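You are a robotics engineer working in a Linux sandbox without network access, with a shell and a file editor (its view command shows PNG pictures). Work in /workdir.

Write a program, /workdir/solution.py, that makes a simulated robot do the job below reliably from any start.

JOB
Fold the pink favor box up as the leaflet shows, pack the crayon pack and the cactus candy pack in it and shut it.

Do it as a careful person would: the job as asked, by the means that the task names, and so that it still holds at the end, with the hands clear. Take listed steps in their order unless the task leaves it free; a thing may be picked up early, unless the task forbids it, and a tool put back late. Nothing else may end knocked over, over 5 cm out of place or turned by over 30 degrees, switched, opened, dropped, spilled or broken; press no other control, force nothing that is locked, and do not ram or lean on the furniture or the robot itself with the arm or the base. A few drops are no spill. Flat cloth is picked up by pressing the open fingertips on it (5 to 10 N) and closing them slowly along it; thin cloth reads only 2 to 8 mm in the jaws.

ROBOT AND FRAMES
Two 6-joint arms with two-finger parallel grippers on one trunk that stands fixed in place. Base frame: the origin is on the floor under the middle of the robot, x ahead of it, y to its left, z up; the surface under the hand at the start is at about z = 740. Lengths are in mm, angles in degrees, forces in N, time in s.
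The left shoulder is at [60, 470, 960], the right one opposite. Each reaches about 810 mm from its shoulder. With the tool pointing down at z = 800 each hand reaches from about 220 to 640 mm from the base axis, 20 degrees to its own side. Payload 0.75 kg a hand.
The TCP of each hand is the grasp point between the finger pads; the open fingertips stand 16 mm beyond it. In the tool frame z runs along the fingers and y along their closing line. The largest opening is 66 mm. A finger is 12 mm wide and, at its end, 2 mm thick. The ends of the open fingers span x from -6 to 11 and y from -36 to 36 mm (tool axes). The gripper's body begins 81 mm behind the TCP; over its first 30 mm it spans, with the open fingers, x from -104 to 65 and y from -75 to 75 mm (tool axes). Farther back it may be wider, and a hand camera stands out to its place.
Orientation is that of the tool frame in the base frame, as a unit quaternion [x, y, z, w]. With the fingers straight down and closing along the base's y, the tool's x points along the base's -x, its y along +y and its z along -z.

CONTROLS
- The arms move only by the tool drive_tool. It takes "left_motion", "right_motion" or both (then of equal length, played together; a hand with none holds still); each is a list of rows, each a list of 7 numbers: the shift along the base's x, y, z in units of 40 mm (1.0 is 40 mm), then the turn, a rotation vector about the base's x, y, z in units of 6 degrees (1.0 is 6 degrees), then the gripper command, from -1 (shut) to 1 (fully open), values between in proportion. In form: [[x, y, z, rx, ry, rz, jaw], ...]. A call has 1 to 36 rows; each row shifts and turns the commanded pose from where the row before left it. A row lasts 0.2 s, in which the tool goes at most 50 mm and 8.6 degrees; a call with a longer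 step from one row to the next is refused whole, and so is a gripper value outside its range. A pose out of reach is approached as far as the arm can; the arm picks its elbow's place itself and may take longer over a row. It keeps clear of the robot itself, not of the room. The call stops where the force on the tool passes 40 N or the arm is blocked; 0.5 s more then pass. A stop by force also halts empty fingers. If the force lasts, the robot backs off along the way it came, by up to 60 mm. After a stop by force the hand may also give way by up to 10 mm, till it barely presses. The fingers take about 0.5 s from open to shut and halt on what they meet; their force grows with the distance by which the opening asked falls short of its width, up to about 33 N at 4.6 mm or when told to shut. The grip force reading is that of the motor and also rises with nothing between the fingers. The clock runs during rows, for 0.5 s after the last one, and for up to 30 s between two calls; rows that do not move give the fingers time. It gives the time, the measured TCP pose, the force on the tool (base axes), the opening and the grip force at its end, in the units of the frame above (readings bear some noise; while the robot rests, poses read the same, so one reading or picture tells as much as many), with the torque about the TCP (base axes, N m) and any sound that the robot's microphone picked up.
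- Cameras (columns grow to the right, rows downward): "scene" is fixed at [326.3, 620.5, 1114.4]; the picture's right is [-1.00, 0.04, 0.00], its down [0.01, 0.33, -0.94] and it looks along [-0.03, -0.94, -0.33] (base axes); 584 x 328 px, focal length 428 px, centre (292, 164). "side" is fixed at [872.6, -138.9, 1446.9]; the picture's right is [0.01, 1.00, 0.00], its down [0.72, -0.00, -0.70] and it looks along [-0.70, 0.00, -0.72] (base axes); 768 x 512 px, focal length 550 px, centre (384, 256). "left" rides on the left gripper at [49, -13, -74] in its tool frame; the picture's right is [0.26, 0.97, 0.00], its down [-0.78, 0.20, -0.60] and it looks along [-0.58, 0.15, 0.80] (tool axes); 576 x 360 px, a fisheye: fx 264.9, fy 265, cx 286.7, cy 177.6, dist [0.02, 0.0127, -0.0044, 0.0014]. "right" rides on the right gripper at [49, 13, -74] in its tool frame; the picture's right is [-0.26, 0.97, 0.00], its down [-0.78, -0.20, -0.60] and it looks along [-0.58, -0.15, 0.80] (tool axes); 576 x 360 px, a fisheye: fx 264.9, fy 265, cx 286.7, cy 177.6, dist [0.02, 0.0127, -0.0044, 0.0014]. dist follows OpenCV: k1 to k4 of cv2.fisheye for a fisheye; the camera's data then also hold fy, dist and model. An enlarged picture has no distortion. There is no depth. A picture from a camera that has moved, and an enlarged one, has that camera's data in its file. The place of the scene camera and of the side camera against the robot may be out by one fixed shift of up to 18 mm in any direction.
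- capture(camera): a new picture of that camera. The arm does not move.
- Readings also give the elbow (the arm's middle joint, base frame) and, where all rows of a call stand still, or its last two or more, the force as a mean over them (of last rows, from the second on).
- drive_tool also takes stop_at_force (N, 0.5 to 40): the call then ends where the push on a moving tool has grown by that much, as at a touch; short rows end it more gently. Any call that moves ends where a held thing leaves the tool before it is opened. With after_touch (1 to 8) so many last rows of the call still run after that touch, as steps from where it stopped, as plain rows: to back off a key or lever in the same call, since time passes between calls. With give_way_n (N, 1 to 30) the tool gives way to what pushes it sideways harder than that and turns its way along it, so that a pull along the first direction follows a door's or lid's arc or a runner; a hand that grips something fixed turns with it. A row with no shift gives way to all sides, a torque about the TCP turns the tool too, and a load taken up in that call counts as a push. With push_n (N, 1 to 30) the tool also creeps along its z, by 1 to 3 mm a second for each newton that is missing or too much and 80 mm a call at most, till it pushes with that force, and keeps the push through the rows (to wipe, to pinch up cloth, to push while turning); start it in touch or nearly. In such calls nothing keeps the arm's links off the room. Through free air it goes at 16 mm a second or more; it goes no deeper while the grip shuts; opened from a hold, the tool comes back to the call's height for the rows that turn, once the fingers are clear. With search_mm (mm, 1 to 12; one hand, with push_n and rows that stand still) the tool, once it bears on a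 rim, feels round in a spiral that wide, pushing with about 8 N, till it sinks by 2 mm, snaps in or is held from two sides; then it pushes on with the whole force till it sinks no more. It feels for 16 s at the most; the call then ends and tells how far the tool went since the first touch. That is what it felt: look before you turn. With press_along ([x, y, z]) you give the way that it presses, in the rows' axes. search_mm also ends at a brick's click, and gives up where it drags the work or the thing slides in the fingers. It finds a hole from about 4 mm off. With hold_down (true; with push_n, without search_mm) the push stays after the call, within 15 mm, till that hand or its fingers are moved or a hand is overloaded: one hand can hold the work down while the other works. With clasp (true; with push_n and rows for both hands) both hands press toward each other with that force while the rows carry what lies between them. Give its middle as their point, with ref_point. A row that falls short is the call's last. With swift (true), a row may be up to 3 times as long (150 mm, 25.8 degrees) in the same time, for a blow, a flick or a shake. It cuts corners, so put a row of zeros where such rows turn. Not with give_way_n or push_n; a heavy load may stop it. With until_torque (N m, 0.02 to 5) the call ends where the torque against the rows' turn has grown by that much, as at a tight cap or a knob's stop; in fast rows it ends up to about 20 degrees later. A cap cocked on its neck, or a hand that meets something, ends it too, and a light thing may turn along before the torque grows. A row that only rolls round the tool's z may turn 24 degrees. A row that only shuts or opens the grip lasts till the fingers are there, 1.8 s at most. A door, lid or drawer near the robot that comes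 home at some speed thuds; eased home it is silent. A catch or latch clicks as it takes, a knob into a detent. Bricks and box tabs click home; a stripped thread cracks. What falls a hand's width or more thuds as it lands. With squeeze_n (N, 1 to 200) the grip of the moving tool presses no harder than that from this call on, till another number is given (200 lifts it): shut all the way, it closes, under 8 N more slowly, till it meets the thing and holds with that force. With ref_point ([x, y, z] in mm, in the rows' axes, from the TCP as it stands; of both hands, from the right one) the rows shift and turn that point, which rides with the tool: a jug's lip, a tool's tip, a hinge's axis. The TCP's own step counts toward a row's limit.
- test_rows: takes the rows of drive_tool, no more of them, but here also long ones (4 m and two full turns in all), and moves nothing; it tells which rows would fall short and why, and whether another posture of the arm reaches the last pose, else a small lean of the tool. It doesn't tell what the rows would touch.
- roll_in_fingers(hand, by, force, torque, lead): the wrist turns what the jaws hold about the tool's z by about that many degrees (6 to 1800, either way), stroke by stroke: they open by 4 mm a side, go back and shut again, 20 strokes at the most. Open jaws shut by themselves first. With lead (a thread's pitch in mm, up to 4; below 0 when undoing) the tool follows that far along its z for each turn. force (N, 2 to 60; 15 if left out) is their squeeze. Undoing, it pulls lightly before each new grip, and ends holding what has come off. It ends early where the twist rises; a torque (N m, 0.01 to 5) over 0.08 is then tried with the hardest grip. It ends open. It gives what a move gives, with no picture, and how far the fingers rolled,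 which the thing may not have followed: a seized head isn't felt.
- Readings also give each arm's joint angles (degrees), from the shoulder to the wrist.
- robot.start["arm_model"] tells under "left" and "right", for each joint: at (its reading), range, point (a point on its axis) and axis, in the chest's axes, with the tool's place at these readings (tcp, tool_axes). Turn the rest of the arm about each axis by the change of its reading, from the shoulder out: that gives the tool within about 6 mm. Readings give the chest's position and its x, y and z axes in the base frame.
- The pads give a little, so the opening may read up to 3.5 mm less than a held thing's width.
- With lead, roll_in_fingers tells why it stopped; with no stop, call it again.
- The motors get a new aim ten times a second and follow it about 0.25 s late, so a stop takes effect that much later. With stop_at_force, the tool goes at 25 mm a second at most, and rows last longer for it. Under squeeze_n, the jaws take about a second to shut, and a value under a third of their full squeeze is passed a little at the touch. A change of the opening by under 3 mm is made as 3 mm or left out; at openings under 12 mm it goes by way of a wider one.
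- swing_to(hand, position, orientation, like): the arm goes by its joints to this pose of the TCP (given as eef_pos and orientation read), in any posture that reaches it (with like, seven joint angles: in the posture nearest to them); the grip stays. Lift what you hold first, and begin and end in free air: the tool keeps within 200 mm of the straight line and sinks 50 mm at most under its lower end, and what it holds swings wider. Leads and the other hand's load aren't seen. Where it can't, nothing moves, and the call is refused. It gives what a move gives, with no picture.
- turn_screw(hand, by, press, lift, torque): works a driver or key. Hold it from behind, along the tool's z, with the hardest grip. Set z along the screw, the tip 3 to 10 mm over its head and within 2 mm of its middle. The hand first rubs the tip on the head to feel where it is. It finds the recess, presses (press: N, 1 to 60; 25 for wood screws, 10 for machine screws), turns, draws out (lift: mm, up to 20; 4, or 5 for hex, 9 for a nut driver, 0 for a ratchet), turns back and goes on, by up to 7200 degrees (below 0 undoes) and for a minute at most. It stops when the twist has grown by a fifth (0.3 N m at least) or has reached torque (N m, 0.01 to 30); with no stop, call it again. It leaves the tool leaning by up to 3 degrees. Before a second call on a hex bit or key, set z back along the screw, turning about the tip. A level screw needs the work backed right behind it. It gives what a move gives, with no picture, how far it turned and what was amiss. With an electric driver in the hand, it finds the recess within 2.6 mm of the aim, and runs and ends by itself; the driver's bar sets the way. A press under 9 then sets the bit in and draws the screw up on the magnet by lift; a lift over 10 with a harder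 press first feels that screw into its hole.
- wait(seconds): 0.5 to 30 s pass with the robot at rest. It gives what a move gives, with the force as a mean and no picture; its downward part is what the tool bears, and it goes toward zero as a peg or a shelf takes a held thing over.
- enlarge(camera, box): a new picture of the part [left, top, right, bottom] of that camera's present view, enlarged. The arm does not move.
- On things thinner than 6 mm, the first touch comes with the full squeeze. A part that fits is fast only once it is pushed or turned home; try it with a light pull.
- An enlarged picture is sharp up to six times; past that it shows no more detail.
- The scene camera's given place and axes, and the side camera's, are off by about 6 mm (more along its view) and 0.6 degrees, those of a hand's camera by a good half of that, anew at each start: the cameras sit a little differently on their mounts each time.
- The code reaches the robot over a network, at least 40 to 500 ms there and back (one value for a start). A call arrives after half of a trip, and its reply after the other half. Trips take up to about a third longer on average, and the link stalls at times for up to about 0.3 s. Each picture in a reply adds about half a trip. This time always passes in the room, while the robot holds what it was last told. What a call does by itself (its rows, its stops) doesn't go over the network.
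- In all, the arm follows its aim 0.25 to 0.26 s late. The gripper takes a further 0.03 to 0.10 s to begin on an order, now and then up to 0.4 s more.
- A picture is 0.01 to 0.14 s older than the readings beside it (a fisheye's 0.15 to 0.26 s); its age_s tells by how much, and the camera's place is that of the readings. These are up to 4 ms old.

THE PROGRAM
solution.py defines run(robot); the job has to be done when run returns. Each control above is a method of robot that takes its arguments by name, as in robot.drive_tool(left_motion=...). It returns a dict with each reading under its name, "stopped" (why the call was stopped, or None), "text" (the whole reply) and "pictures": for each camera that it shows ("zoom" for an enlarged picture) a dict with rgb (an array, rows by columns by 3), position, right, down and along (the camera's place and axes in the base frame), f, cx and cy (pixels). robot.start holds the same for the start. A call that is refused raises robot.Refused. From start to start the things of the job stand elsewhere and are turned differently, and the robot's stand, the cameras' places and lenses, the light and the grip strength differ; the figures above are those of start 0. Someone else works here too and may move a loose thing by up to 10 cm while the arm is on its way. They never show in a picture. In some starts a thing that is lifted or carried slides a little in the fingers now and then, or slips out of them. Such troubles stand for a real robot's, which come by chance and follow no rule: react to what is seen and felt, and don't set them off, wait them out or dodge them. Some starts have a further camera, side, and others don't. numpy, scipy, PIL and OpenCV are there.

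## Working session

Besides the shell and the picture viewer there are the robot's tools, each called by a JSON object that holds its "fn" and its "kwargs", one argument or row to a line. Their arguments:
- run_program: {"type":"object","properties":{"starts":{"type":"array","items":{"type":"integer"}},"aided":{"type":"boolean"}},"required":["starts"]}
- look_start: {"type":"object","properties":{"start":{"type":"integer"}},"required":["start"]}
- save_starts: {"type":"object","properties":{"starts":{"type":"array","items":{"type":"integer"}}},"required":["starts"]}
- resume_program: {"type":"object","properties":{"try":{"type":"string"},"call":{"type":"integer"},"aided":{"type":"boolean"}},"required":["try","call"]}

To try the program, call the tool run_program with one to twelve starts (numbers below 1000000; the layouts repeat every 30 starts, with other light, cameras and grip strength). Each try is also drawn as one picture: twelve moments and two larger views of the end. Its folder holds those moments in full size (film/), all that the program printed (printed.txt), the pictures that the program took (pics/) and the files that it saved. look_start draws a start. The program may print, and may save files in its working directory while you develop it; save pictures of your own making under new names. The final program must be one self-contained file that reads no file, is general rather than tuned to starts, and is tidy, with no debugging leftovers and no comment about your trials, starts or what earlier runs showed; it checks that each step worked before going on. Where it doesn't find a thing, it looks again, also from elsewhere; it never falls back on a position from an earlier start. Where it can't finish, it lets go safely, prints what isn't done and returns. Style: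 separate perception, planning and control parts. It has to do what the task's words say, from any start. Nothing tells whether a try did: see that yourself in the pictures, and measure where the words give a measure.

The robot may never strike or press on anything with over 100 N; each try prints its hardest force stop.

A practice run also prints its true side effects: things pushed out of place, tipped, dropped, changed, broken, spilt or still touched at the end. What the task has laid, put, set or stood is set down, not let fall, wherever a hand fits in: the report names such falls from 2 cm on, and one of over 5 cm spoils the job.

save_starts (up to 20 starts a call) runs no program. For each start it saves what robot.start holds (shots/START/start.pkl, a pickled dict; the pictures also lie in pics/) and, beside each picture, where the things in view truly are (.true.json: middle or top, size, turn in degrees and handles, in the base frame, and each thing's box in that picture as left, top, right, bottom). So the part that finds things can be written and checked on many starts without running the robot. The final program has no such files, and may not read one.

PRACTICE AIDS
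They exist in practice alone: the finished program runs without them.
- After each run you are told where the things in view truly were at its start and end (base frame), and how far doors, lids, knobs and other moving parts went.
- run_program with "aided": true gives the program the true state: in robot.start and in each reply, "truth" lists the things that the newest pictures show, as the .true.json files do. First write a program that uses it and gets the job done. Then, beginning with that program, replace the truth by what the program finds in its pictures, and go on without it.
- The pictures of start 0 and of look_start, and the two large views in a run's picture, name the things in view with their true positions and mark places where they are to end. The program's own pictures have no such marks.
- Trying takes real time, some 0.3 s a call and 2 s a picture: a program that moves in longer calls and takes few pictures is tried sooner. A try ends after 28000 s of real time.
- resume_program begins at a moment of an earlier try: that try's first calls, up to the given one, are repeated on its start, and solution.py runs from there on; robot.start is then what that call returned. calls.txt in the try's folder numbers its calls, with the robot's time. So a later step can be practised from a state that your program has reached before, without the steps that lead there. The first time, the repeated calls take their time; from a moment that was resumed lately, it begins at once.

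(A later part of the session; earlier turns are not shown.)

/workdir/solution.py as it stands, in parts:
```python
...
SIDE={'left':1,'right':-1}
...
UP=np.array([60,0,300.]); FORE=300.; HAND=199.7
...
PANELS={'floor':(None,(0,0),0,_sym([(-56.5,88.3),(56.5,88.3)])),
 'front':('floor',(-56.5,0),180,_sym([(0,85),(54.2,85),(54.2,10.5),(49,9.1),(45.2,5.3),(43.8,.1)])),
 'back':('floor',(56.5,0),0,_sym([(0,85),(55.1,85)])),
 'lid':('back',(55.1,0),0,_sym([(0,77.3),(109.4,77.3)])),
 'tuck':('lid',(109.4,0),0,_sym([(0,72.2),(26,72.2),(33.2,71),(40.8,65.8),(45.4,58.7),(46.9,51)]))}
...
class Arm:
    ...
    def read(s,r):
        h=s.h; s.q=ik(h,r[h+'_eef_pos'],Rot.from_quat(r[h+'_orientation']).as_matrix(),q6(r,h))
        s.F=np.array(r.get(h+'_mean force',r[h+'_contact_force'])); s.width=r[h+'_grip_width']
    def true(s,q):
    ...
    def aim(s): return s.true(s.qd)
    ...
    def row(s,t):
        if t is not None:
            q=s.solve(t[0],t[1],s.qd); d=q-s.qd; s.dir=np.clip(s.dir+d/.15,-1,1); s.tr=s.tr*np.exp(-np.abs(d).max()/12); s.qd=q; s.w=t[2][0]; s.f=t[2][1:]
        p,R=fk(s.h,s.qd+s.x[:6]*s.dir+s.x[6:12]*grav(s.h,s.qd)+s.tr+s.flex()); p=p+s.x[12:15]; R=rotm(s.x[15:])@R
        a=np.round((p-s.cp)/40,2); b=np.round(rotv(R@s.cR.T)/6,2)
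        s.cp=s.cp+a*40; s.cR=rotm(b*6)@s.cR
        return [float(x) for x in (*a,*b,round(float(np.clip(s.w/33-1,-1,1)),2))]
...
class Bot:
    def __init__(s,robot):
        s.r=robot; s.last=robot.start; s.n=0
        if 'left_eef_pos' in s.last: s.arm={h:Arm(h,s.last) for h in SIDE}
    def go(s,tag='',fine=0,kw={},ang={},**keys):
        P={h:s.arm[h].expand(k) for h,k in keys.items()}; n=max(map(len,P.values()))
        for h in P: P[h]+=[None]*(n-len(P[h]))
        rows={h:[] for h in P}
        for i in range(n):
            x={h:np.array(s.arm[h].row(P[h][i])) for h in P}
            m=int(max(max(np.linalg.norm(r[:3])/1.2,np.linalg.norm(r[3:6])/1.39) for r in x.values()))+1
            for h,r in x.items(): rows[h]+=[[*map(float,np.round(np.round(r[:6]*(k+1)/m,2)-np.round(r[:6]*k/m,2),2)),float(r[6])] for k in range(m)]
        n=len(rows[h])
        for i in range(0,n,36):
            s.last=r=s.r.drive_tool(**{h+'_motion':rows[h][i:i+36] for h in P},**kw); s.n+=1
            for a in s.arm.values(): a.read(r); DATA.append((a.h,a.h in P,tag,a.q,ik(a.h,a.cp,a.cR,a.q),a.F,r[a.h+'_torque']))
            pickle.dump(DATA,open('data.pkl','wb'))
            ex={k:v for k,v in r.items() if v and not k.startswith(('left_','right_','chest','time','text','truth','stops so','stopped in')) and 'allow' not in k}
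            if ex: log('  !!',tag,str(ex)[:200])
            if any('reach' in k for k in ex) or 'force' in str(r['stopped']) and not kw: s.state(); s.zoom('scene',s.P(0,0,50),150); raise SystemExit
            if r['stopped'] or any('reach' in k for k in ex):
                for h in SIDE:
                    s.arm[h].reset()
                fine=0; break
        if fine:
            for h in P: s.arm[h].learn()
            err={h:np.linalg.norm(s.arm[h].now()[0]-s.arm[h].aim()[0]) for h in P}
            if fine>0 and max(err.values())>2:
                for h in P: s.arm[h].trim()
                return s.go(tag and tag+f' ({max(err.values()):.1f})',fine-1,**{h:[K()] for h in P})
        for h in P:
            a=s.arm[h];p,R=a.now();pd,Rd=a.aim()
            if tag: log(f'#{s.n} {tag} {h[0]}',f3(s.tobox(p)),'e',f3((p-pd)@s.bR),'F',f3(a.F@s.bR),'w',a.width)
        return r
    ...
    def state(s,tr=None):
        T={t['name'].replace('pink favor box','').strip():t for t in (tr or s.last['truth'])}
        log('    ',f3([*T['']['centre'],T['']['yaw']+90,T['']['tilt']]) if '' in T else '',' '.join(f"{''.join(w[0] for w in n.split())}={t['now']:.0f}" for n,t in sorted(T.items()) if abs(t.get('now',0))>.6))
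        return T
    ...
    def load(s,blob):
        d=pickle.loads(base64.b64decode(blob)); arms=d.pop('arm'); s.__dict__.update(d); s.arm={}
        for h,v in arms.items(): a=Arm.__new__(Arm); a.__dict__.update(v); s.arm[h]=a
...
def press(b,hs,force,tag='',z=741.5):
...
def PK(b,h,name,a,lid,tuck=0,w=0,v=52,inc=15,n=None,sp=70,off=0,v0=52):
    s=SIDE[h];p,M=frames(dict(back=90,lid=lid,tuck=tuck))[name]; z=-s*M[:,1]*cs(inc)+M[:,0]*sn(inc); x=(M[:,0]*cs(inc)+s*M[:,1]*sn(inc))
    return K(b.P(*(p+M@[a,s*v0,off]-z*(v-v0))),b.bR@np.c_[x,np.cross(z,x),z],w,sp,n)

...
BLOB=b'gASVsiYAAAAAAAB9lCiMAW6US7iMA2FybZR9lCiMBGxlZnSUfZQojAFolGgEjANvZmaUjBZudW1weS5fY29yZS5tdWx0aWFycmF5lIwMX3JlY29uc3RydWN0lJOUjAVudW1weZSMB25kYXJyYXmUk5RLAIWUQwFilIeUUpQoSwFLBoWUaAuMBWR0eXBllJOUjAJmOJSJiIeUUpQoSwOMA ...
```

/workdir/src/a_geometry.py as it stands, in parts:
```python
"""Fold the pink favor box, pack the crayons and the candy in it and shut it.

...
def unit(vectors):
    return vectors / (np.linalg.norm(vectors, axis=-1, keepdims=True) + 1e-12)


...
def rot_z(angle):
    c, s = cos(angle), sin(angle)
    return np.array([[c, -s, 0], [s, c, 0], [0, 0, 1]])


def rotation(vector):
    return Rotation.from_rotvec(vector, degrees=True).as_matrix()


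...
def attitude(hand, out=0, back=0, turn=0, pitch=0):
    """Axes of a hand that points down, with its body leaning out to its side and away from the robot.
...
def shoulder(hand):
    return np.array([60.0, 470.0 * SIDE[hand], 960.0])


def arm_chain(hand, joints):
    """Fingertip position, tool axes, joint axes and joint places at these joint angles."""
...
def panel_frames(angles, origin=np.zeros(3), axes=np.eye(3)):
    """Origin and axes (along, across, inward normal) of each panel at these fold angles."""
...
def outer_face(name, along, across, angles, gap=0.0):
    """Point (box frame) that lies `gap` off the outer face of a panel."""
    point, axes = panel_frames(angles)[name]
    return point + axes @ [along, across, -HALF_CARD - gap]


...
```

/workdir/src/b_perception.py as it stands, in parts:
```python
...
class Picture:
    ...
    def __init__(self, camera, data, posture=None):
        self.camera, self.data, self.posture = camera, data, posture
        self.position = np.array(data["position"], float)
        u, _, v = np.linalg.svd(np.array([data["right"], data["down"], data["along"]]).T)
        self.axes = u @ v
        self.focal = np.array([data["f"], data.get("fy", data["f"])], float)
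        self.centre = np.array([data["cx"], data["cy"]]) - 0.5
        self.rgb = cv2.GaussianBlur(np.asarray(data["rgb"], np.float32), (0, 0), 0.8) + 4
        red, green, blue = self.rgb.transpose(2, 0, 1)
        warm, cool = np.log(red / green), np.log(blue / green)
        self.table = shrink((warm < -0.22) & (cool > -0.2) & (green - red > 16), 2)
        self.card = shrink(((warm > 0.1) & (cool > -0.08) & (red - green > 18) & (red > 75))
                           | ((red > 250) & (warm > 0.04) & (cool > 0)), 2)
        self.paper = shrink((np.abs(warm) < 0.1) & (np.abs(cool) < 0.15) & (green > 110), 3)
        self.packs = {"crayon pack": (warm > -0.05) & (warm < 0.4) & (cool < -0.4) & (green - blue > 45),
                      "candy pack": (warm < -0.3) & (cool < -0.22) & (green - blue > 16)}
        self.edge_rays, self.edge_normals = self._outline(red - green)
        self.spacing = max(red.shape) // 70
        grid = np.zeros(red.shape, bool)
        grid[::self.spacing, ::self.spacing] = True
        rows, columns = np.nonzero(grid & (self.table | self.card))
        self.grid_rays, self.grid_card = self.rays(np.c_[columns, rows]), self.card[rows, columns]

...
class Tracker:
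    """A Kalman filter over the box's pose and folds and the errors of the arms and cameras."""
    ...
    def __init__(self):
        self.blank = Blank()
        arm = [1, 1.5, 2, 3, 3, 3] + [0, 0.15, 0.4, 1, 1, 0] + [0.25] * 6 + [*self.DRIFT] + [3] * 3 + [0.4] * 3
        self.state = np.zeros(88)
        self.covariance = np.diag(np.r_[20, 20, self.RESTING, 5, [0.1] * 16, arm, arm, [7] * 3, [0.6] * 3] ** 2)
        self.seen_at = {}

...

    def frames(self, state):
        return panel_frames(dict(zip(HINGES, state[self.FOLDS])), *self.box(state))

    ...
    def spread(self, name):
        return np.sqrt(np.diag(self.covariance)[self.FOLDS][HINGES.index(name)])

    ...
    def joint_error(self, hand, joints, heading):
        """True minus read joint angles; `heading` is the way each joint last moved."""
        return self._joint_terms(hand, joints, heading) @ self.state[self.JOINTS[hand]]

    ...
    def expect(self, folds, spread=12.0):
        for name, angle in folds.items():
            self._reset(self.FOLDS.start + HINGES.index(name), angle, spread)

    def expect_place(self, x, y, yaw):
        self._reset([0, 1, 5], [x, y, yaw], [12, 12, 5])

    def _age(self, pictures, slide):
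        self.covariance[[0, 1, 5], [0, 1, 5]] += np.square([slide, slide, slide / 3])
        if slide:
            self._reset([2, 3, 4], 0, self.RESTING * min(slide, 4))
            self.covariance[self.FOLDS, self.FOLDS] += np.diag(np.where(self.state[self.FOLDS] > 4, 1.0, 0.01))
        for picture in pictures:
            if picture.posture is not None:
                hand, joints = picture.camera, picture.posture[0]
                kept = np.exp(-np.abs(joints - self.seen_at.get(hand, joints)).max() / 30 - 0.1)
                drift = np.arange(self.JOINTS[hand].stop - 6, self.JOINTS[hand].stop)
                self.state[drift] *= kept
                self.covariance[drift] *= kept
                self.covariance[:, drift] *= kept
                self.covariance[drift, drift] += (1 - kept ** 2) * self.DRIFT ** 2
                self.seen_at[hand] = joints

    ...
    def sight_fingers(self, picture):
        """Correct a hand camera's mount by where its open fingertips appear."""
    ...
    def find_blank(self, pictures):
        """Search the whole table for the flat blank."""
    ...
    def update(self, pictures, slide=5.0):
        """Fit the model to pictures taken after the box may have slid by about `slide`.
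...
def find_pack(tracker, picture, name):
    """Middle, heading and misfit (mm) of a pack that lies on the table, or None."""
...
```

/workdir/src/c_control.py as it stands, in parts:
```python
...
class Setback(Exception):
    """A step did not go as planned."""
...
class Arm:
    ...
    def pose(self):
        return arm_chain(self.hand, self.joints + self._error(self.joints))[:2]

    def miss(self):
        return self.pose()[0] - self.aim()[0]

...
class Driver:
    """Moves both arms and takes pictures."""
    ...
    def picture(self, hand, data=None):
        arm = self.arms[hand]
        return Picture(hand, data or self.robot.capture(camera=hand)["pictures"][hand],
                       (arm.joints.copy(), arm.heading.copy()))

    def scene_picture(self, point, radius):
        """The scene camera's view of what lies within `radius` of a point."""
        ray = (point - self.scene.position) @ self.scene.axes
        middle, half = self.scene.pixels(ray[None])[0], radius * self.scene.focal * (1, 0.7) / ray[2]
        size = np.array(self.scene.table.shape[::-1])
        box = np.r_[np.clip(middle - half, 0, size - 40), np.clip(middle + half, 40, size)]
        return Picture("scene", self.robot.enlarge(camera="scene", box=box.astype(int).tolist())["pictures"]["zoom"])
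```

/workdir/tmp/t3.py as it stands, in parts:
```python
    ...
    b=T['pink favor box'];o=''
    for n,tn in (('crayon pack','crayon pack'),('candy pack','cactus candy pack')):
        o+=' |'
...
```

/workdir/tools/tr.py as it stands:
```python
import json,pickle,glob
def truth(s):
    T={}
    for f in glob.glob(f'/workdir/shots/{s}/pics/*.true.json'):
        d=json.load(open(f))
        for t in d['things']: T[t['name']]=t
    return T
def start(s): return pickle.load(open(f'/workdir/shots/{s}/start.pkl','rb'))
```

```bash
cd /workdir; cat > src/d_planning.py <<'E'


# =============================================================================
# Planning
# =============================================================================

BACKWARD, OUTWARD, INWARD = (1, 0, 0), (0, 1, 0), (0, -1, 0)


class Hand:
    """Makes one hand's waypoints. Places are (toward the lid, outward, up) in the box's frame."""

    def __init__(self, arm, tracker):
        self.arm, self.tracker = arm, tracker
        self.name, self.side = arm.hand, SIDE[arm.hand]

    def vector(self, shift):
        return rot_z(self.tracker.place()[2]) @ (np.array(shift) * (1, self.side, 1))

    def point(self, place):
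        return np.r_[self.tracker.place()[:2], TABLE] + self.vector(place)

    def to(self, *pose, **more):
        return Key(self.name, *pose, **more)

    def at(self, place, lean=None, opening=None, speed=150, **more):
        axes = lean and rot_z(self.tracker.place()[2]) @ attitude(self.name, *lean)
        return self.to(self.point(place), axes, opening, speed, **more)

    def by(self, shift, speed=150, **more):
        return self.to(self.arm.aim()[0] + self.vector(shift), speed=speed, **more)

    def aside(self, lean=(20, 0, 90)):
        return self.at((-10, 190, 115), lean, OPEN, swing=True)

    def jaws(self, opening):
        return self.to(opening=opening)

    def push(self, force, **more):
        return self.to(force=-force * UP, **more)

    def pause(self, seconds):
        return self.to(rows=seconds / 0.2)

    def finger(self, place, lean, opening, other, speed=50, **more):
        """One fingertip at a place, with the second one toward `other`."""
        key = self.at(place, lean, opening, speed, **more)
        key.position += key.axes[:, 1] * np.sign(key.axes[:, 1] @ self.vector(other)) * opening / 2
        return key

    def astride(self, angle, radius, out, back, up=0.52, speed=50, opening=OPEN, hinge=FLOOR_U, roll=None):
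        """Jaws round the side edge of a panel that stands at `angle`, with the lower finger behind it."""
        roll = roll or min(angle, 105)
        body = self.vector((back, np.sqrt(1 - back ** 2 - up ** 2), up))
        normal = self.vector((-sin(roll), 0, cos(roll)))
        jaws = unit(normal - body * (normal @ body))
        place = self.point((hinge + radius * cos(angle), out, HALF_CARD + radius * sin(angle)))
        axes = np.c_[self.side * np.cross(jaws, body), -self.side * jaws, -body]
        return self.to(place + jaws * opening / 2 - HALF_CARD * normal, axes, opening, speed)

    def about(self, pivot, axis, angle, **more):
        """The present pose turned about an axis through a place."""
        turn, pivot = rotation(self.side * angle * self.vector(axis)), self.point(pivot)
        position, axes = self.arm.aim()
        return self.to(pivot + turn @ (position - pivot), turn @ axes, **more)


class Job:
    """The steps of the job. Each one checks its result, raises Setback if it is amiss, and can be done again."""

    PARKING = np.array([500.0, 385.0])
    WORKPLACE = np.array([372.0, 0.0, 0.0])
    HOLDING = (20, 0, -90)

    def __init__(self, robot):
        self.tracker = Tracker()
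        self.driver = Driver(robot, self.tracker)
        self.hands = {name: Hand(arm, self.tracker) for name, arm in self.driver.arms.items()}
        self.left, self.right = self.both = self.hands["left"], self.hands["right"]
        self.stand = np.zeros((0, 2))
        self.packs = {}

    def steps(self):
        left, right = self.both
        return [("find the blank and the packs", self.survey),
                ("make room round the blank", self.make_room),
                ("lay the blank straight", self.straighten),
                ("lift the lid's edge", self.pry_wing),
                ("crease the front and the back wall", self.crease_walls),
                ("slide the blank away from the robot", self.slide, self.WORKPLACE),
                ("fold the front wall up", self.fold_front),
                ("fold the left ears in", self.fold_ears, left, right),
                ("fold the right ears in", self.fold_ears, right, left),
                ("lock the left wall", self.close_left_side),
                ("lock the right wall", self.close_right_side),
                ("pack the crayons", self.pack, "crayon pack"),
                ("pack the candy", self.pack, "candy pack"),
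                ("fold the lid's right wing in", self.fold_right_wing),
                ("shut the lid", self.shut_lid)]

    # ---- shared moves

    def move(self, *keys, **options):
        self.driver.move(*keys, **options)

    def fold(self, name):
        return self.tracker.fold(name)

    def look(self, folds=None, slide=4.0):
        """Bring what is known up to date; `folds` are the angles that should have changed."""
        self.tracker.expect(folds or {})
        pictures = [self.driver.picture(hand) for hand in SIDE]
        pictures.append(self.driver.scene_picture(self.left.point((40, 0, 50)), 300))
        self.tracker.update(pictures, slide)
        return pictures

    def approach(self, plan, folds=None):
        """Go through the planned keys, look from there, and follow the box if it isn't where it was."""
        self.move(*plan(), free=True)
        for _ in range(3):
            self.look(folds)
            keys, folds = {key.hand: key for key in plan()}.values(), None
            off = max(np.linalg.norm(key.position - self.hands[key.hand].arm.aim()[0]) for key in keys)
            if off > 30:
                raise Setback("the box has been moved")
            self.move(*keys, exact=True)
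            if off < 8:
                return

    def room(self, keys):
        return min(room(key.hand, key.position, key.axes, self.stand) for key in keys)

    def easiest(self, options):
        """The first list of keys that leaves the arm room, or else the one with the most room."""
        return max(options, key=lambda keys: min(self.room(keys), 0))

    def back_off(self):
        """Let go, draw the fingers out along their length and go aside."""
        keys = []
        for hand in self.both:
            position, axes = hand.arm.aim()
            back = position - 70 * axes[:, 2]
            keys += [hand.push(0), hand.jaws(min(hand.arm.width + 14, OPEN)), hand.pause(0.4), hand.to(back, speed=70),
                     hand.to(np.r_[back[:2], max(back[2], TABLE + 115)]), hand.at((-10, 190, 115)), hand.aside()]
        self.move(*keys, free=True, squeeze_n=200)

    # ---- finding things

    def survey(self):
        pictures = [self.driver.picture(hand) for hand in SIDE]
        unsighted = {p.camera for p in pictures if not self.tracker.sight_fingers(p)}
        self.tracker.find_blank(pictures + [self.driver.scene])
        self.tracker.update(pictures + [self.driver.scene], 1)
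        x, y, _ = self.tracker.place()
        for out, height, lean in ((170, 240, (0, 0, 0)), (115, 110, (15, 0, -90)), (170, 90, (50, 0, 0)),
                                  (130, 90, (30, 0, 90)), (140, 120, (0, 0, 180, -8))):
            self.move(*[hand.to((np.clip(x, 330, 360), y / 2 + hand.side * out, TABLE + height),
                                attitude(hand.name, *lean), OPEN, swing=True) for hand in self.both], free=True)
            views = self.look(slide=0.3)
            unsighted = {p.camera for p in views if p.camera in unsighted and not self.tracker.sight_fingers(p)}
            pictures += views
        self.stand = np.vstack([find_stand(self.tracker, picture) for picture in pictures[:4]])
        for name in PACKS:
            self.spot(name, pictures, 30)

    def spot(self, name, pictures, tolerance):
        """Note where a pack is, if one of the pictures shows it whole."""
        seen = [pack for pack in (find_pack(self.tracker, p, name) for p in pictures) if pack and pack[2] < tolerance]
        if seen:
            self.packs[name] = min(seen, key=lambda pack: pack[2])[:2]
        return bool(seen)

    def search(self, name):
        """Look for a pack from several places above its side of the table."""
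        hand = self.hands[PACKS[name][0]]
        for x, out in ((340, 300), (430, 380), (280, 400), (400, 170)):
            self.move(hand.to((x, hand.side * out, TABLE + 240), attitude(hand.name), OPEN, swing=True), free=True)
            if self.spot(name, [self.driver.picture(hand.name)], 25):
                return
        raise Setback(f"the {name} is not to be seen")

    # ---- packs

    def pick(self, name, goals, pitches):
        """Grip a pack so that it can be set down at one of the goals (place, heading); returns the key for that."""
        hand, _, width, _ = self.hands[PACKS[name][0]], *PACKS[name][1:]

        def grips(middle, heading):
            options = []
            for pitch in pitches:
                for flip in (0, 180):
                    for goal, goal_heading in goals:
                        lean = attitude(hand.name, 0, 0, 180, pitch)
                        axes, place = rot_z(heading + flip) @ lean, np.r_[middle, TABLE + 7]
                        options.append([hand.to(place - 100 * axes[:, 2] + 20 * axes[:, 0], axes, OPEN, swing=True),
                                        hand.to(place, axes, speed=110),
                                        hand.to(np.r_[goal, TABLE + 7], rot_z(goal_heading) @ lean)])
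            return self.easiest(options)

        for _ in range(5):
            if name not in self.packs:
                self.search(name)
            expected = self.packs.pop(name)
            self.move(grips(*expected)[0], free=True)
            if self.spot(name, [self.driver.picture(hand.name)], 16):
                above, grip, goal = grips(*self.packs[name])
                if np.linalg.norm(above.position - hand.arm.aim()[0]) < 20:
                    break
        else:
            raise Setback(f"the {name} could not be made out")
        self.move(hand.to(grip.position + 28 * UP, grip.axes), exact=True)
        self.move(grip, hand.jaws(0), hand.pause(0.8), squeeze_n=8)
        self.check_grip(name)
        return goal

    def check_grip(self, name):
        hand, _, width, _ = PACKS[name]
        if not -6 < self.hands[hand].arm.width - width < 3:
            raise Setback(f"the {name} is not in the fingers")

    def make_room(self):
        for name, (side, length, width, _) in PACKS.items():
            hand = self.hands[side]
            if name not in self.packs:
                self.search(name)
            middle, heading = self.packs[name]
            if hand.side * middle[1] - (length * abs(sin(heading)) + width * abs(cos(heading))) / 2 > 325:
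                continue
            place = self.PARKING * (1, hand.side)
            goal = self.pick(name, [(place, 30 * hand.side), (place, 210 * hand.side)], (0, 15, -15, 30, -30))
            self.move(hand.by((0, 0, 15), 60), hand.to(goal.position + 15 * UP, goal.axes, swing=True), free=True)
            self.check_grip(name)
            self.move(hand.to(goal.position - UP, speed=40), hand.pause(0.2), hand.jaws(OPEN), hand.pause(0.2),
                      hand.to(goal.position + 70 * UP), hand.aside())
            self.packs[name] = place, 30 * hand.side

    # ---- the flat blank

    def straighten(self):
        foot = np.sort(np.r_[self.stand[np.abs(self.stand[:, 1] + 15) < 90, 0], [700] * 11])[10]
        self.slide(np.array([np.clip(foot - 276, 285, 316), -15, 0]))

    def slide(self, goal):
        """Press on both side walls and draw the blank to a place (x, y, yaw)."""
        def way(hand):
            start, options = self.tracker.place(), []
            for u, out, back in np.ndindex(2, 4, 3):
                axes = attitude(hand.name, 6 + 8 * out, 10 * back)
                options.append([hand.to((x, y, TABLE) + rot_z(yaw) @ (30 * u, 115 * hand.side, 0), axes,
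                                        rows=max(np.abs((goal - start) / (60, 60, 30)).max(), 0.5))
                                for x, y, yaw in np.linspace(start, goal, 7)])
            return self.easiest(options)

        def above(height):
            return [hand.to(key.position + height * UP, key.axes, OPEN, swing=True)
                    for hand in self.both for key in way(hand)[:1]]

        for attempt in range(5):
            if np.abs((goal - self.tracker.place()) / (7, 15, 4)).max() < 1:
                return
            if attempt == 0:
                self.approach(lambda: above(60))
            ways = [way(hand) for hand in self.both]
            self.move(*[Key(keys[0].hand, keys[0].position + 15 * UP, keys[0].axes, 0) for keys in ways], free=True)
            self.driver.press(SIDE, 13)
            for hand, keys in zip(self.both, ways):
                for key in keys:
                    key.position[2] = hand.arm.aim()[0][2]
                keys += [hand.pause(0.3), hand.push(0), hand.to(keys[-1].position + 20 * UP, rows=1.5),
                         hand.to(keys[-1].position + 58 * UP, opening=OPEN)]
            self.move(*ways[0], *ways[1], free=True)
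            self.tracker.expect_place(*goal)
            self.look()
        raise Setback("the blank does not follow the fingers")

    def pry_wing(self):
        """Draw the right wing's edge against a fingertip that stands on the table, and raise it with that finger."""
        left, right = self.both
        u, edge, span = 178, 122.6, 46
        if self.fold("right wing") > 7:
            return
        self.approach(lambda: [right.finger((u, edge + 6, 45), (10,), OPEN, INWARD, 150, swing=True),
                               left.at((u, 60, 45), (35, 0, 90), OPEN, swing=True)])
        self.move(right.finger((u, edge + 6, 10), (10,), OPEN, INWARD, 120), left.at((u, 60, 12)), exact=True)
        self.driver.press(["right"], 10)
        self.driver.press(["left"], 20)
        sunk = right.arm.miss()[2]
        self.move(left.by((0, -22, 0), 30), right.pause(0.6), right.by((0, -6, sunk), rows=1, force=0))
        self.move(*[right.by((0, -6 - span * (1 - cos(a)), sunk + span * sin(a)), 25) for a in range(0, 56, 5)])
        self.move(right.by((0, 35, 5), 60), right.by((-10, 55, 40)),
                  left.pause(0.2), left.push(0), left.by((0, 0, 50)), free=True)
        self.look({"right wing": 14})
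        if self.fold("right wing") < 7:
            raise Setback("the wing lies flat")

    def crease_walls(self):
        """Lift the lid twice: with the front wall held down, then with the floor held down."""
        left, right = self.both
        near = np.clip((316 - self.tracker.place()[0]) / 25, 0, 1)
        holding = (0, 0, 180, 4 + 8 * near)
        self.move(left.at((-40, 20, 70), (10, 0, 135), OPEN, swing=True),
                  right.finger((172, 160, 60), (56,), OPEN, INWARD, 150, swing=True), free=True)
        self.approach(lambda: [left.at((-69, -30, 40), holding), right.finger((172, 140, 25), (56,), OPEN, INWARD, 100)])
        self.move(left.at((-69, -30, 12)), right.finger((172, 132, 5), (56,), OPEN, INWARD, 60), exact=True)
        self.driver.press(["left"], 22)
        self.move(*[right.finger(place, (56,), OPEN, INWARD, 40) for place in ((172, 90, 5), (170, 62, 10))])
        self.move(*[right.astride(angle, 222, 60, back, speed=90, hinge=-FLOOR_U)
                    for angle, back in ((10, 0.1), (25, 0.2), (40, 0.3), (55, 0.35))])
        self.move(*[right.astride(angle, 222, 60, back, speed=110, hinge=-FLOOR_U)
                    for angle, back in ((40, 0.3), (25, 0.2), (10, 0.15))])
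        u = -32 + 5 * near
        self.move(left.push(0), left.by((0, 0, 45)), left.at((u, 10, 55), (20, 0, 110), 40),
                  left.at((u, 10, 15), (25, 0, 90)), free=True)
        self.driver.press(["left"], 20)
        self.move(*[right.astride(*pose, speed=70) for pose in
                    ((45, 95, 58, 0.35), (70, 75, 55, 0.4), (85, 55, 50, 0.4), (103 - 8 * near, 47, 50, 0.4))])
        self.move(right.astride(70, 55, 62, 0.35, 0.4, 80), right.astride(38, 65, 64, 0.35, 0.42, 80))
        self.move(left.push(0), left.by((0, 0, 50)), left.at((-20, 130, 70), opening=OPEN),
                  right.astride(38, 70, 160, 0.35, 0.42, 100), right.at((0, 170, 80), (25, 0, 40)), free=True)
        self.look({"front": 16, "back": 38, "lid": 0}, slide=10)
        if self.fold("front") < 10 or self.fold("back") < 26:
            raise Setback("the walls are not creased")

    # ---- walls and ears

    def fold_front(self):
        """Hook the front wall far over the floor and keep it there, so that it springs back to upright."""
        left, right = self.both
        lean = (0, -10, -90)

        def edge(angle):
            return left.finger(outer_face("front", 54.2, -26, {"front": angle}) + (14, 0, -12), lean, OPEN, BACKWARD, 30)

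        def face(angle, opening, speed=50):
            return left.finger(outer_face("front", 44, -26, {"front": angle}),
                               (min(25, 0.6 * (angle - 50)), -10, -90), opening, BACKWARD, speed)

        self.move(left.finger((-100, 60, 70), lean, OPEN, BACKWARD, 150, swing=True),
                  right.at((20, 80, 70), (37, 0, 90), OPEN, swing=True), free=True)
        self.approach(lambda: [left.finger((-117, 26, 40), lean, OPEN, BACKWARD, 150), right.at((28, 60, 40))])
        self.move(left.finger((-115, 26, 6), lean, OPEN, BACKWARD, 100), right.at((28, 44, 12), opening=36), exact=True)
        self.driver.press(["right"], 20)
        self.move(*map(edge, (19, 25, 30, 40, 50)))
        self.move(*[face(*step) for step in ((73, 60), (88, 50), (105, 40), (125, 35), (145, 30), (170, 30))], left.pause(5))
        self.move(*[face(angle, 45, speed) for angle, speed in ((150, 70), (120, 70), (95, 40), (70, 30))],
                  left.finger((-75, 56, 80), (25, -10, -90), 45, BACKWARD, 100))
        self.move(left.at((-60, 128, 95), opening=OPEN),
                  right.push(0), right.at((25, 75, 70)), right.at((-10, 150, 90), (25, 0, 90), OPEN), free=True)
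        self.look({"front": 84})
        if self.fold("front") < 70:
            raise Setback("the front wall does not stand")

    def hold_floor(self, hand, u, out, force=22):
        self.move(hand.at((u, out, 10), self.HOLDING, 44), free=True)
        self.driver.press([hand.name], force)

    def fold_ears(self, hand, helper):
        """Sweep and pinch the front ear, then scoop the back ear over, while the other hand holds the floor."""
        front_ear, back_ear = f"{hand.name} front ear", f"{hand.name} back ear"

        def front(along, out, inside, opening, speed, **more):
            place = outer_face("front", along, -out, {"front": self.fold("front")}, -HALF_CARD - inside)
            return hand.at(place, (8, 0, -90, -12), opening, speed, **more)

        def back(angle, along=36, gap=0, speed=50, **more):
            place = outer_face("left back ear", along, -28, {"back": self.fold("back"), "left back ear": angle}, gap)
            return hand.finger(place, (50, 0, 0, -20), OPEN, INWARD, speed, **more)

        self.move(hand.aside((8, 0, -90, -12)), helper.aside(self.HOLDING), free=True)
        self.approach(lambda: [front(80, 128, -20, OPEN, 150), helper.at((20, 42, 90), self.HOLDING, OPEN)])
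        self.hold_floor(helper, 20, 15)
        self.move(hand.jaws(0), front(18, 120, -20, 0, 80), front(22, 116, 12, 56, 50), front(22, 85, 10, 52, 60),
                  front(22, 54, 6, 42, 60))
        self.move(front(22, 54, 8, 6, 50), hand.pause(0.2))
        self.move(front(22, 56, 22, 40, 50), front(35, 106, 22, 45, 70), front(90, 125, 20, 45, 150))
        if hand is self.right:
            self.move(helper.push(0), helper.by((0, 5, 25)), helper.at((-25, 15, 25)))
            self.hold_floor(helper, -25, 10)
        self.approach(lambda: [back(0, 75, -55, 150, swing=True), back(0, 66, 7, 80)], {front_ear: 91})
        self.move(back(0, 38, 7), *[back(angle) for angle in (30, 60, 90, 120, 150, 175)], back(175, gap=-5))
        self.move(*[back(angle, speed=80) for angle in (150, 120, 80)], back(70, 80, speed=120), free=True)
        if hand is self.left:
            self.move(helper.push(0), helper.at((20, 45, 90)), helper.at((0, 150, 100), opening=OPEN), hand.aside(), free=True)
        self.look({back_ear: 91})
        if min(self.fold(front_ear), self.fold(back_ear)) < 70:
            raise Setback("an ear stands out")

    # ---- side walls

    def close_left_side(self):
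        """Hold the back wall upright, lift the box by it to get under the left side, and roll that in."""
        left, right = self.both
        self.approach(lambda: [right.astride(60, 90, 170, 0.4, 0.5, 150), right.astride(24, 68, 160, 0.4, 0.45, 120)])
        self.move(right.astride(24, 68, 70, 0.4, 0.45, 80), right.astride(60, 52, 70, 0.45, 0.42),
                  right.astride(98, 36, 70, 0.45, 0.42))
        grip = right.astride(92, 36, 58, 0, 0.42, opening=6, roll=90)
        self.move(right.astride(98, 36, 66, 0.3, 0.42, opening=40), right.astride(98, 36, 58, 0, 0.42, opening=30),
                  grip, right.jaws(0), right.pause(0.4))
        self.move(left.push(0), left.at((-25, 40, 90)), left.at((-25, 170, 100)), left.aside(), free=True)
        self.look({"back": 88, "right back ear": 170})
        self.raise_side(left, 28, [right.by((0, 0, 22), 40)], [right.by((0, 0, 0), 40), right.push(15)])
        self.roll_side(left)
        self.seat_side(left)
        self.move(right.push(0), right.jaws(40), right.pause(0.2), right.by((0, 20, 25), 60), right.by((0, 90, 45), 80),
                  right.at((10, 190, 115)), right.aside(), free=True)
        self.look({"right back ear": 100, "left outer": 90, "left top": 90, "left inner": 90})

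    def close_right_side(self):
        """Hold the locked left wall, tip the box by it to get under the right side, and roll that in."""
        left, right = self.both

        def wall(lean, opening=0, up=0):
            return left.at((-10, 88 + 40 * sin(lean) - 3 * cos(lean), 40 * cos(lean) + 3 * sin(lean) + up),
                           (lean, 0, 180, -10), opening, 50)

        self.approach(lambda: [left.at((-10, 85, 85), (0, 0, 180, -10), OPEN, swing=True)])
        self.move(wall(0, 40), left.jaws(0), left.pause(0.4))
        self.raise_side(right, -5, [wall(9, up=3)], [wall(-1), left.push(15)])
        self.roll_side(right)
        self.move(left.push(0), left.jaws(40), left.by((0, 0, 50)), left.aside(), free=True)
        self.seat_side(right)
        self.move(right.aside(), free=True)
        self.look({"right outer": 90, "right top": 90, "right inner": 90})

    def raise_side(self, hand, u, lift, lower):
        def under(angle, radius=95, speed=60, **more):
            place = (u * max(0, 1 - angle / 60), FLOOR_V + radius * cos(angle), max(5, HALF_CARD + radius * sin(angle)))
            return hand.finger(place, (50,), OPEN, INWARD, speed, **more)

        self.approach(lambda: [under(15, 145, 150, swing=True)])
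        self.move(under(0, 135, 80), exact=True)
        self.move(*lift)
        self.move(under(0, 92, 50))
        self.move(*lower)
        self.move(*[under(angle) for angle in (15, 30, 50, 70, 85, 98)])
        self.move(under(80, speed=90), under(55, speed=90), under(45, 150, 120))

    def roll_side(self, hand):
        """Roll a side wall over its ears, pinch it flat and draw it down, so that its tabs enter the floor."""
        def finger(out, up, lean, opening=OPEN, speed=40, **more):
            return hand.finger((0, out, up), (lean, 0, 180, -10), opening, OUTWARD, speed, **more)

        def behind(outer, top, lean, along, gap=0, speed=40, **more):
            place = outer_face("left inner", along, 0, {"left outer": outer, "left top": top}, gap)
            return finger(*place[1:], lean, OPEN, speed, **more)

        self.approach(lambda: [behind(42, 2, 8, 45, 40, 150, swing=True), behind(42, 2, 8, 40, 20, 80)],
                      {f"{hand.name} outer": 44})
        self.move(behind(60, 5, 14, 30, 12), behind(80, 8, 17, 15, 4), behind(90, 35, 17, 14),
                  behind(90, 70, 12, 15, speed=30), finger(65, 50, 3, speed=30))
        self.move(finger(62, 36, -2, 33), finger(62, 9, -3, 33))
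        self.move(finger(85, 10, -3, 0), hand.pause(0.4))
        self.move(hand.pause(0.4), finger(85, 4, -3, 0), hand.push(14, rows=3), squeeze_n=6)
        self.move(hand.push(0), finger(65, 8, -3, 40), finger(65, 75, -3, 40, 100), squeeze_n=200)

    def seat_side(self, hand):
        self.move(hand.at((-10, 82, 75), (0, 0, 90, -8), 0), hand.at((-10, 82, 66)), exact=True)
        self.driver.press([hand.name], 22, 58)
        self.move(hand.push(0), hand.at((-10, 82, 85)))

    # ---- packing

    def pack(self, name):
        hand, width = self.hands[PACKS[name][0]], PACKS[name][2]
        lean = (0, 0, 180, -12)
        self.pick(name, [(hand.point((3, 29, 0))[:2], self.tracker.place()[2])], (-12,))
        self.move(hand.by((0, 0, 15), 60), hand.at((0, 190, 22), lean, swing=True), free=True)
        self.check_grip(name)
        self.look()
        self.move(hand.at((3, 150, 78), lean), hand.at((3, 29, 78), lean), exact=True)
        self.check_grip(name)
        self.move(hand.at((3, 29, 9), speed=80))
        self.move(hand.jaws(width + 8), hand.pause(0.4), hand.at((3, 29, 90)), hand.at((-5, 170, 110)), hand.aside(),
                  free=True, squeeze_n=200)
        self.look()

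    # ---- the lid

    def pinch_wing(self, hand, lean, sweep, height):
        """Sweep a wing round the upright lid's edge and pinch it against the lid."""
        def finger(u, out, up, opening, speed=60, **more):
            return hand.finger((u, out, up), lean, opening, BACKWARD, speed, **more)

        self.move(finger(82, 150, sweep, 1, 120, swing=True), finger(80, 112, sweep, 1, 100), free=True)
        self.move(finger(40, 110, sweep, 25), finger(14, 98, sweep, 50), finger(10, 80, sweep, 56),
                  finger(22, 60, sweep, 46), finger(34, 50, height, 32))
        self.move(finger(54, 50, height, 0), hand.pause(0.4))
        if hand.arm.width < 3.8:
            raise Setback("the wing was not caught")

    def fold_right_wing(self):
        left, right = self.both
        self.approach(lambda: [left.at((56, 170, 120), (70, 0, -90), OPEN, swing=True),
                               right.at((40, 185, 125), (70, 0, 90), OPEN, swing=True)])
        self.move(left.at((56, 150, 116), opening=50), left.at((56.5, 48, 116), speed=90), left.jaws(0), left.pause(0.4),
                  right.at((80, 170, 120), opening=0))
        self.pinch_wing(right, (70, 0, 90), 116, 116)

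    def shut_lid(self):
        left, right = self.both
        hinge = (FLOOR_U, 0, HALF_CARD + 55.1)

        def lid(angle, opening=0, out=0, **more):
            point, axes = panel_frames({"back": 90, "lid": angle})["lid"]
            along, across = (left.vector(axis) for axis in axes.T[:2])
            z, x = -across * cos(20) - along * sin(20), along * cos(20) - across * sin(20)
            return left.to(left.point(point + axes @ (71.5, 50, 2.5)) - out * z, np.c_[x, np.cross(z, x), z], opening, 70, **more)

        def tuck(u, up, pitch=-15, speed=60, **more):
            return right.finger((u, -15, up), (12, 0, -90, pitch), OPEN, BACKWARD, speed, **more)

        self.move(left.jaws(40), left.at((56.5, 150, 116)))
        self.pinch_wing(left, (70, 0, -90), 122, 128)
        self.move(right.at((44, 52, 116), None, 50, 60), right.at((40, 100, 128), None, OPEN, 80), right.at((40, 150, 145)),
                  free=True)
        self.look({"right wing": 100, "left wing": 170})
        self.move(*map(lid, (12, 24, 36, 48)), right.at((0, 160, 190)))
        self.look({"lid": 48})
        self.move(tuck(-48, 185, -5, 150, swing=True), tuck(-53, 158, -10), free=True)
        self.move(tuck(-62, 125), tuck(-60, 95), tuck(-50, 75), tuck(-20, 80))
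        self.move(tuck(-30, 70, rows=3), tuck(-40, 60, rows=3), lid(58, rows=3), lid(68, rows=3))
        self.look({"lid": 68, "tuck": 108})
        self.move(tuck(-66, 72), tuck(-70, 110), right.at((-30, 0, 125)), right.at((-30, 0, 115), (0, 0, -90), 0),
                  right.at((-30, 0, 86), speed=60))
        self.move(left.jaws(16), left.pause(0.2), lid(68, 16, 80))
        self.move(right.at((-30, 0, 60), speed=40), right.push(15), right.pause(1))
        self.move(right.push(0), right.at((-30, 25, 120)), right.at((-30, 150, 130)), right.aside(), left.aside(), free=True)
        self.look({"lid": 90, "tuck": 90, "left wing": 100})


def run(robot):
    job = Job(robot)
    steps = job.steps()
    while steps:
        what, step, *arguments = steps[0]
        step(*arguments)
        steps.pop(0)
E
python3 - <<'E'
p='/workdir/src/b_perception.py';s=open(p).read()
s=s.replace('''    def frames(self, state):''','''    def place(self):
        """x, y and yaw of the box."""
        return self.state[[0, 1, 5]]

    def frames(self, state):''').replace("        self.state = np.zeros(88)\n","        self.state = np.r_[330.0, np.zeros(87)]\n")
open(p,'w').write(s)
E
cat > tools/dev.py <<'E'

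# ---------------- dev hooks (never in the final program)
import pickle, base64, sys, time, zlib, copy, traceback
np.set_printoptions(precision=1, suppress=True, linewidth=200)
LOGF=open('log.txt','w')
def log(*a): print(*a,file=LOGF,flush=True)
def f0(v): return ','.join(str(int(round(x))) for x in v)
SHORT={n:{'front':'F','back':'B','lid':'L','tuck':'T'}.get(n) or ''.join(w[0] for w in n.split()) for n in HINGES}
def true_name(n):
    return 'pink favor box '+{'front':'front wall','back':'back wall','tuck':'tuck flap'}.get(n,n).replace('outer','outer wall').replace('inner','inner wall').replace(' top',' wall top').replace(' wing',' lid wing')
class Spy:
    def __init__(s,r): s.r=r; s.start=r.start; s.Refused=r.Refused; s.n=0; s.T={}; s.last=r.start; s.shown={}; s.t=0; s.note(r.start)
    def note(s,x):
        s.T.update({t['name']:t for t in x.get('truth') or []}); s.t=x.get('time_s',s.t)
    def __getattr__(s,name):
        def call(**kw):
            try: x=getattr(s.r,name)(**kw)
            except s.Refused as e: log('  !! REFUSED',str(e)[:200]); raise
            s.n+=1; s.note(x)
            if 'left_eef_pos' in x:
                s.last=x
                ex={k:v for k,v in x.items() if v and not k.startswith(('left_','right_','chest','time','text','truth','stops so','stopped in','pictures')) and 'allow' not in k}
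                if ex: log('  !!',str(ex)[:150])
            return x
        return call
    def box(s):
        b=s.T.get('pink favor box'); return None if b is None else np.array([*b['centre'][:2],(b['yaw']+270)%360-180])
    def folds(s): return {n:s.T[true_name(n)]['now'] for n in HINGES if true_name(n) in s.T}
    def changes(s):
        o=[];v={SHORT[n]:np.array([a]) for n,a in s.folds().items()}
        if s.box() is not None: v['box']=s.box(); v['tilt']=np.array([s.T['pink favor box']['tilt']])
        for n in ('crayon pack','cactus candy pack'):
            if n in s.T: v[n[:3]]=np.array([*s.T[n]['centre'],s.T[n]['yaw'],s.T[n]['tilt']])
        for k,a in v.items():
            if np.abs(a-s.shown.get(k,0)).max()>1.5: o.append(f'{k}={f0(a)}'); s.shown[k]=a
        return ' '.join(o)
def where():
    f=sys._getframe(2)
    while f.f_code.co_name in('move','press','approach','look','_move','<listcomp>'): f=f.f_back
    return f'{f.f_code.co_name[:11]}+{f.f_lineno-f.f_code.co_firstlineno}'
def inbox(tk,p,h): x,y,a=tk.place(); return (p-[x,y,TABLE])@rot_z(a)*[1,SIDE[h],1]
_m0=Driver.move
def _move(s,*keys,**kw):
    inner=sys._getframe(1).f_code is _m0.__code__
    try: _m0(s,*keys,**kw)
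    finally:
        if not inner:
            o=[]
            for h,a in s.arms.items():
                if any(k.hand==h for k in keys):
                    R=rot_z(a.tracker.place()[2])*[1,SIDE[h],1];F=np.array(s.robot.last[h+'_contact_force'])
                    o.append(f'{h[0]} {f0(inbox(a.tracker,a.pose()[0],h))} e{f0(a.miss()@R)}'+(f' F{f0(F@R)}' if np.linalg.norm(F)>22 else '')+(f' w{a.width}' if abs(a.width-a.opening)>1.4 else ''))
            log(f'#{s.robot.n} {where()}',*o,'|',s.robot.changes())
Driver.move=_move
LOOKS=[];SPY=[None]
_u0=Tracker.update
def _update(s,pictures,*a,**k):
    spy=SPY[0];rec=dict(n=spy.n,where=where(),before=copy.deepcopy({x:y for x,y in s.__dict__.items() if x!='blank'}),args=(a,k),truth=(spy.box(),spy.folds()),T=dict(spy.T),
        pics=[(p.camera,{**{x:y for x,y in p.data.items() if x!='rgb'},'png':cv2.imencode('.png',np.asarray(p.data['rgb'],np.uint8))[1]},p.posture) for p in pictures])
    tips=lambda:[inbox(s,arm_chain(p.camera,p.posture[0]+s.joint_error(p.camera,*p.posture))[0],p.camera) for p in pictures if p.posture is not None]
    t0=tips(); r=_u0(s,pictures,*a,**k); pickle.dump(rec,open(f'look{spy.n:03d}.pkl','wb'))
    o=[f'{SHORT[n]}={s.fold(n):.0f}~{s.spread(n):.0f}'+(f'({spy.folds()[n]:.0f})' if n in spy.folds() else '') for i,n in enumerate(HINGES)
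       if abs(s.fold(n)-rec['before']['state'][6+i])>3 or rec['before']['covariance'][6+i,6+i]>100 or abs(s.fold(n)-spy.folds().get(n,s.fold(n)))>6]
    log(f'  LOOK{spy.n} {r[0]:.0f}/{r[1]:.2f}','d',*[f0(b-c) for b,c in zip(tips(),t0)],'box',f0(s.place()-(0 if spy.box() is None else spy.box())),*o,'|',spy.changes())
    return r
Tracker.update=_update
def snapshot(job):
    plain=lambda o,skip:{k:v for k,v in o.__dict__.items() if k not in skip}
    return dict(job=plain(job,('tracker','driver','hands','left','right','both')),tracker=plain(job.tracker,('blank',)),
        arms={h:plain(a,('tracker',)) for h,a in job.driver.arms.items()},driver=plain(job.driver,('robot','arms','scene')),n=job.driver.robot.n,
        last={k:v for k,v in job.driver.robot.last.items() if k.startswith(('left_','right_'))},scene={k:v for k,v in job.driver.scene.data.items() if k!='rgb'},size=job.driver.scene.table.shape)
_i0,_s0,_r0=Job.__init__,Job.steps,run
def _init(job,robot):
    _i0(job,robot)
    if BLOB:
        d=BLOB; job.__dict__.update(d['job']); job.tracker.__dict__.update(d['tracker']); job.driver.__dict__.update(d['driver']); robot.n=d['n']
        for h,a in job.driver.arms.items(): a.__dict__.update(d['arms'][h])
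class Halt(BaseException): pass
def _steps(job):
    def wrap(i,f):
        def g(*a):
            spy=job.driver.robot
            if SETBACKS[0]>MAXSET: raise Halt
            pickle.dump(dict(snapshot(job),step=i),open(f'ck{spy.n:03d}.pkl','wb')); log(f'== {i} {f.__name__} call {spy.n} t={spy.t:.0f} real={time.time()-T0:.0f}')
            if i>LAST: raise Halt
            try: f(*a)
            except Setback as e:
                log('  SETBACK',str(e)[:90]); print(i,f.__name__,str(e)[:60]); SETBACKS[0]+=1
                if SETBACKS[0]>MAXSET: pickle.dump(dict(snapshot(job),step=i),open(f'ck{spy.n:03d}.pkl','wb')); raise Halt
                raise
        return g
    return [(w,wrap(i,f),*a) for i,(w,f,*a) in enumerate(_s0(job))][BLOB['step'] if BLOB else 0:]
Job.__init__,Job.steps=_init,_steps
T0=time.time();SETBACKS=[0]
def run(robot):
    spy=SPY[0]=Spy(robot)
    if BLOB: spy.last=spy.start={**BLOB['last'],'pictures':{'scene':dict(BLOB['scene'],rgb=np.zeros((*BLOB['size'],3),np.uint8))}}
    try: _r0(spy)
    except Halt: pass
    except Exception: log(traceback.format_exc()); print('CRASH')
    log(f'END t={spy.t:.0f} real={time.time()-T0:.0f}',spy.changes())
E
cat > tools/build.py <<'E'
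# build.py final | build.py dev [last_step] [max_setbacks] [checkpoint.pkl]
import sys,glob,base64,zlib
src=''.join(open(f).read() for f in sorted(glob.glob('/workdir/src/*.py')))
if sys.argv[1]=='dev':
    a=sys.argv[2:]+[None]*3
    src+=open('/workdir/tools/dev.py').read()+f'LAST={a[0] or 99}\nMAXSET={a[1] or 99}\n'
    src+='BLOB='+(f'pickle.loads(zlib.decompress(base64.b64decode({base64.b64encode(zlib.compress(open(a[2],"rb").read()))!r})))' if a[2] else 'None')+'\n'
compile(src,'s','exec');open('/workdir/solution.py','w').write(src)
E
cat > tools/dry2.py <<'E'
# kinematic dry run: dry2.py first_step last_step start [start...]
import sys,glob,os
os.environ['OMP_NUM_THREADS']='1'
G={};exec(open('/workdir/tools/geo.py').read(),G)
exec(compile(''.join(open(f).read() for f in sorted(glob.glob('/workdir/src/*.py'))),'sol','exec'));exec(open('/workdir/tools/tr.py').read())
G['PANELS']=PANELS
STAND=pickle.load(open('/workdir/tmp/stand.pkl','rb'))
def where():
    f=sys._getframe(2)
    while f.f_code.co_name in('move','press','approach','look','_play'): f=f.f_back
    return f'{f.f_code.co_name}+{f.f_lineno-f.f_code.co_firstlineno}'
def clear(job):
    F=job.tracker.frames(job.tracker.state);H={};out={}
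    for h,a in job.driver.arms.items():
        p,R=a.aim();s=SIDE[h];H[h]=G['hand'](s,p,R,a.opening)
        out[h[0]+'.reach']=603-np.linalg.norm(p-HAND*R[:,2]-shoulder(h))
        m=np.minimum(a.target-JOINT_LOW,JOINT_HIGH-a.target);out[f'{h[0]}.J{m.argmin()+1}']=m.min();out[h[0]+'.sing']=a.target[4]-8
        for n,P in H[h].items():
            if n=='tip': continue
            if n!='fing': out[f'{h[0]}.{n}/table']=P[:,2].min()-740
            out[f'{h[0]}.{n}/plate']=np.hypot(np.maximum(P[:,0]-150,0),np.maximum(P[:,2]-833,0)).min()-32
            if P[:,0].max()>500: out[f'{h[0]}.{n}/stand']=min(job.stand[np.abs(job.stand[:,1]-y)<15,0].min(initial=999)+.3*(z-740)-x for x,y,z in P[::9])
            for m in F:
                if n!='fing' and (F[m][0][2]>742 or abs(F[m][1][2,2])<.999): out[f'{h[0]}.{n}/{m}']=G['pdist'](m,F[m],P[::3])
    for n,P in H['left'].items():
        T=cKDTree(P)
        for m,Q in H['right'].items(): out[f'l.{n}|r.{m}']=T.query(Q[::2],distance_upper_bound=40)[0].min()-6
    return out
ROWS=[0]
def play(s,paths,options):
    W={};n=max(map(len,paths.values()));ROWS[0]+=n+4
    for i in range(n):
        for h,P in paths.items():
            a=s.arms[h];q=a.target;a.row(*P[min(i,len(P)-1)]);a.joints=a.target;a.width=max(a.opening,6)
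            if np.abs(q-a.target).max()>25: W[h[0]+'.jump']=-np.abs(q-a.target).max()
        if i%2==0 and i<n-2 or i==n-1:
            for k,d in clear(job).items(): W[k]=min(W.get(k,99),d)
    bad=' '.join(f'{k}={d:.0f}' for k,d in sorted(W.items(),key=lambda x:x[1])[:5] if d<7)
    if bad: print(' ',where(),bad)
Driver._play=play; Driver.picture=lambda s,h,*a:type('P',(),dict(camera=h)); Arm.learn=lambda s:0
Job.look=lambda s,folds=None,**k:s.tracker.expect(folds or {}) or []
Job.check_grip=lambda *a:0
Tracker.sight_fingers=Tracker.find_blank=lambda *a:True
Tracker.update=lambda *a,**k:(2000,1)
exec(open('/workdir/tools/dry_extra.py').read())
for st in map(int,sys.argv[3:]):
    T=truth(st);job=Job(type('R',(),dict(start=start(st))));b=T['pink favor box'];job.tracker.state[[0,1,5]]=*b['centre'][:2],b['yaw']+90
    find_stand=lambda *a:STAND[st][::3];PK={n:(np.array(T[m]['centre'][:2]),T[m]['yaw']) for n,m in zip(PACKS,('crayon pack','cactus candy pack'))}
    Job.spot=lambda s,n,*a:s.packs.update({n:PK[n]}) or True
    print('start',st);ROWS[0]=0
    for i,(w,f,*a) in enumerate(job.steps()[:int(sys.argv[2])+1]):
        c0=clear
        if i<int(sys.argv[1]): clear=lambda j:{}
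        f(*a);clear=c0;PK.update(job.packs)
    print('  t',ROWS[0]//5)
E
touch tools/dry_extra.py; python3 tools/build.py dev 4 0 && time python3 tools/dry2.py 0 20 19
```

```text
start 19
  crease_walls+8 l.d405/plate=0
  crease_walls+9 l.d405/plate=-10
  crease_walls+10 l.d405/plate=-10
  crease_walls+11 l.d405/plate=-10
  crease_walls+13 l.d405/plate=-10
  crease_walls+16 l.d405/plate=-10
  close_left_side+4 r.rail/right wing=-1
  close_left_side+7 r.rail/right wing=1
  roll_side+13 l.rail|r.rail=0
  roll_side+14 l.rail|r.rail=4
  roll_side+16 l.rail|r.rail=6
  close_right_side+12 l.rail|r.rail=6
  seat_side+1 r.rail/tuck=6
  seat_side+2 r.rail/right wing=4
  seat_side+3 r.rail/right wing=4
  close_right_side+14 r.rail/tuck=7
  shut_lid+21 r.rail/tuck=-1 r.wrist/tuck=6
  shut_lid+22 r.rail/tuck=-1 r.wrist/tuck=-1
  t 507
real	0m28.662s
user	0m27.608s
sys	0m0.124s
```

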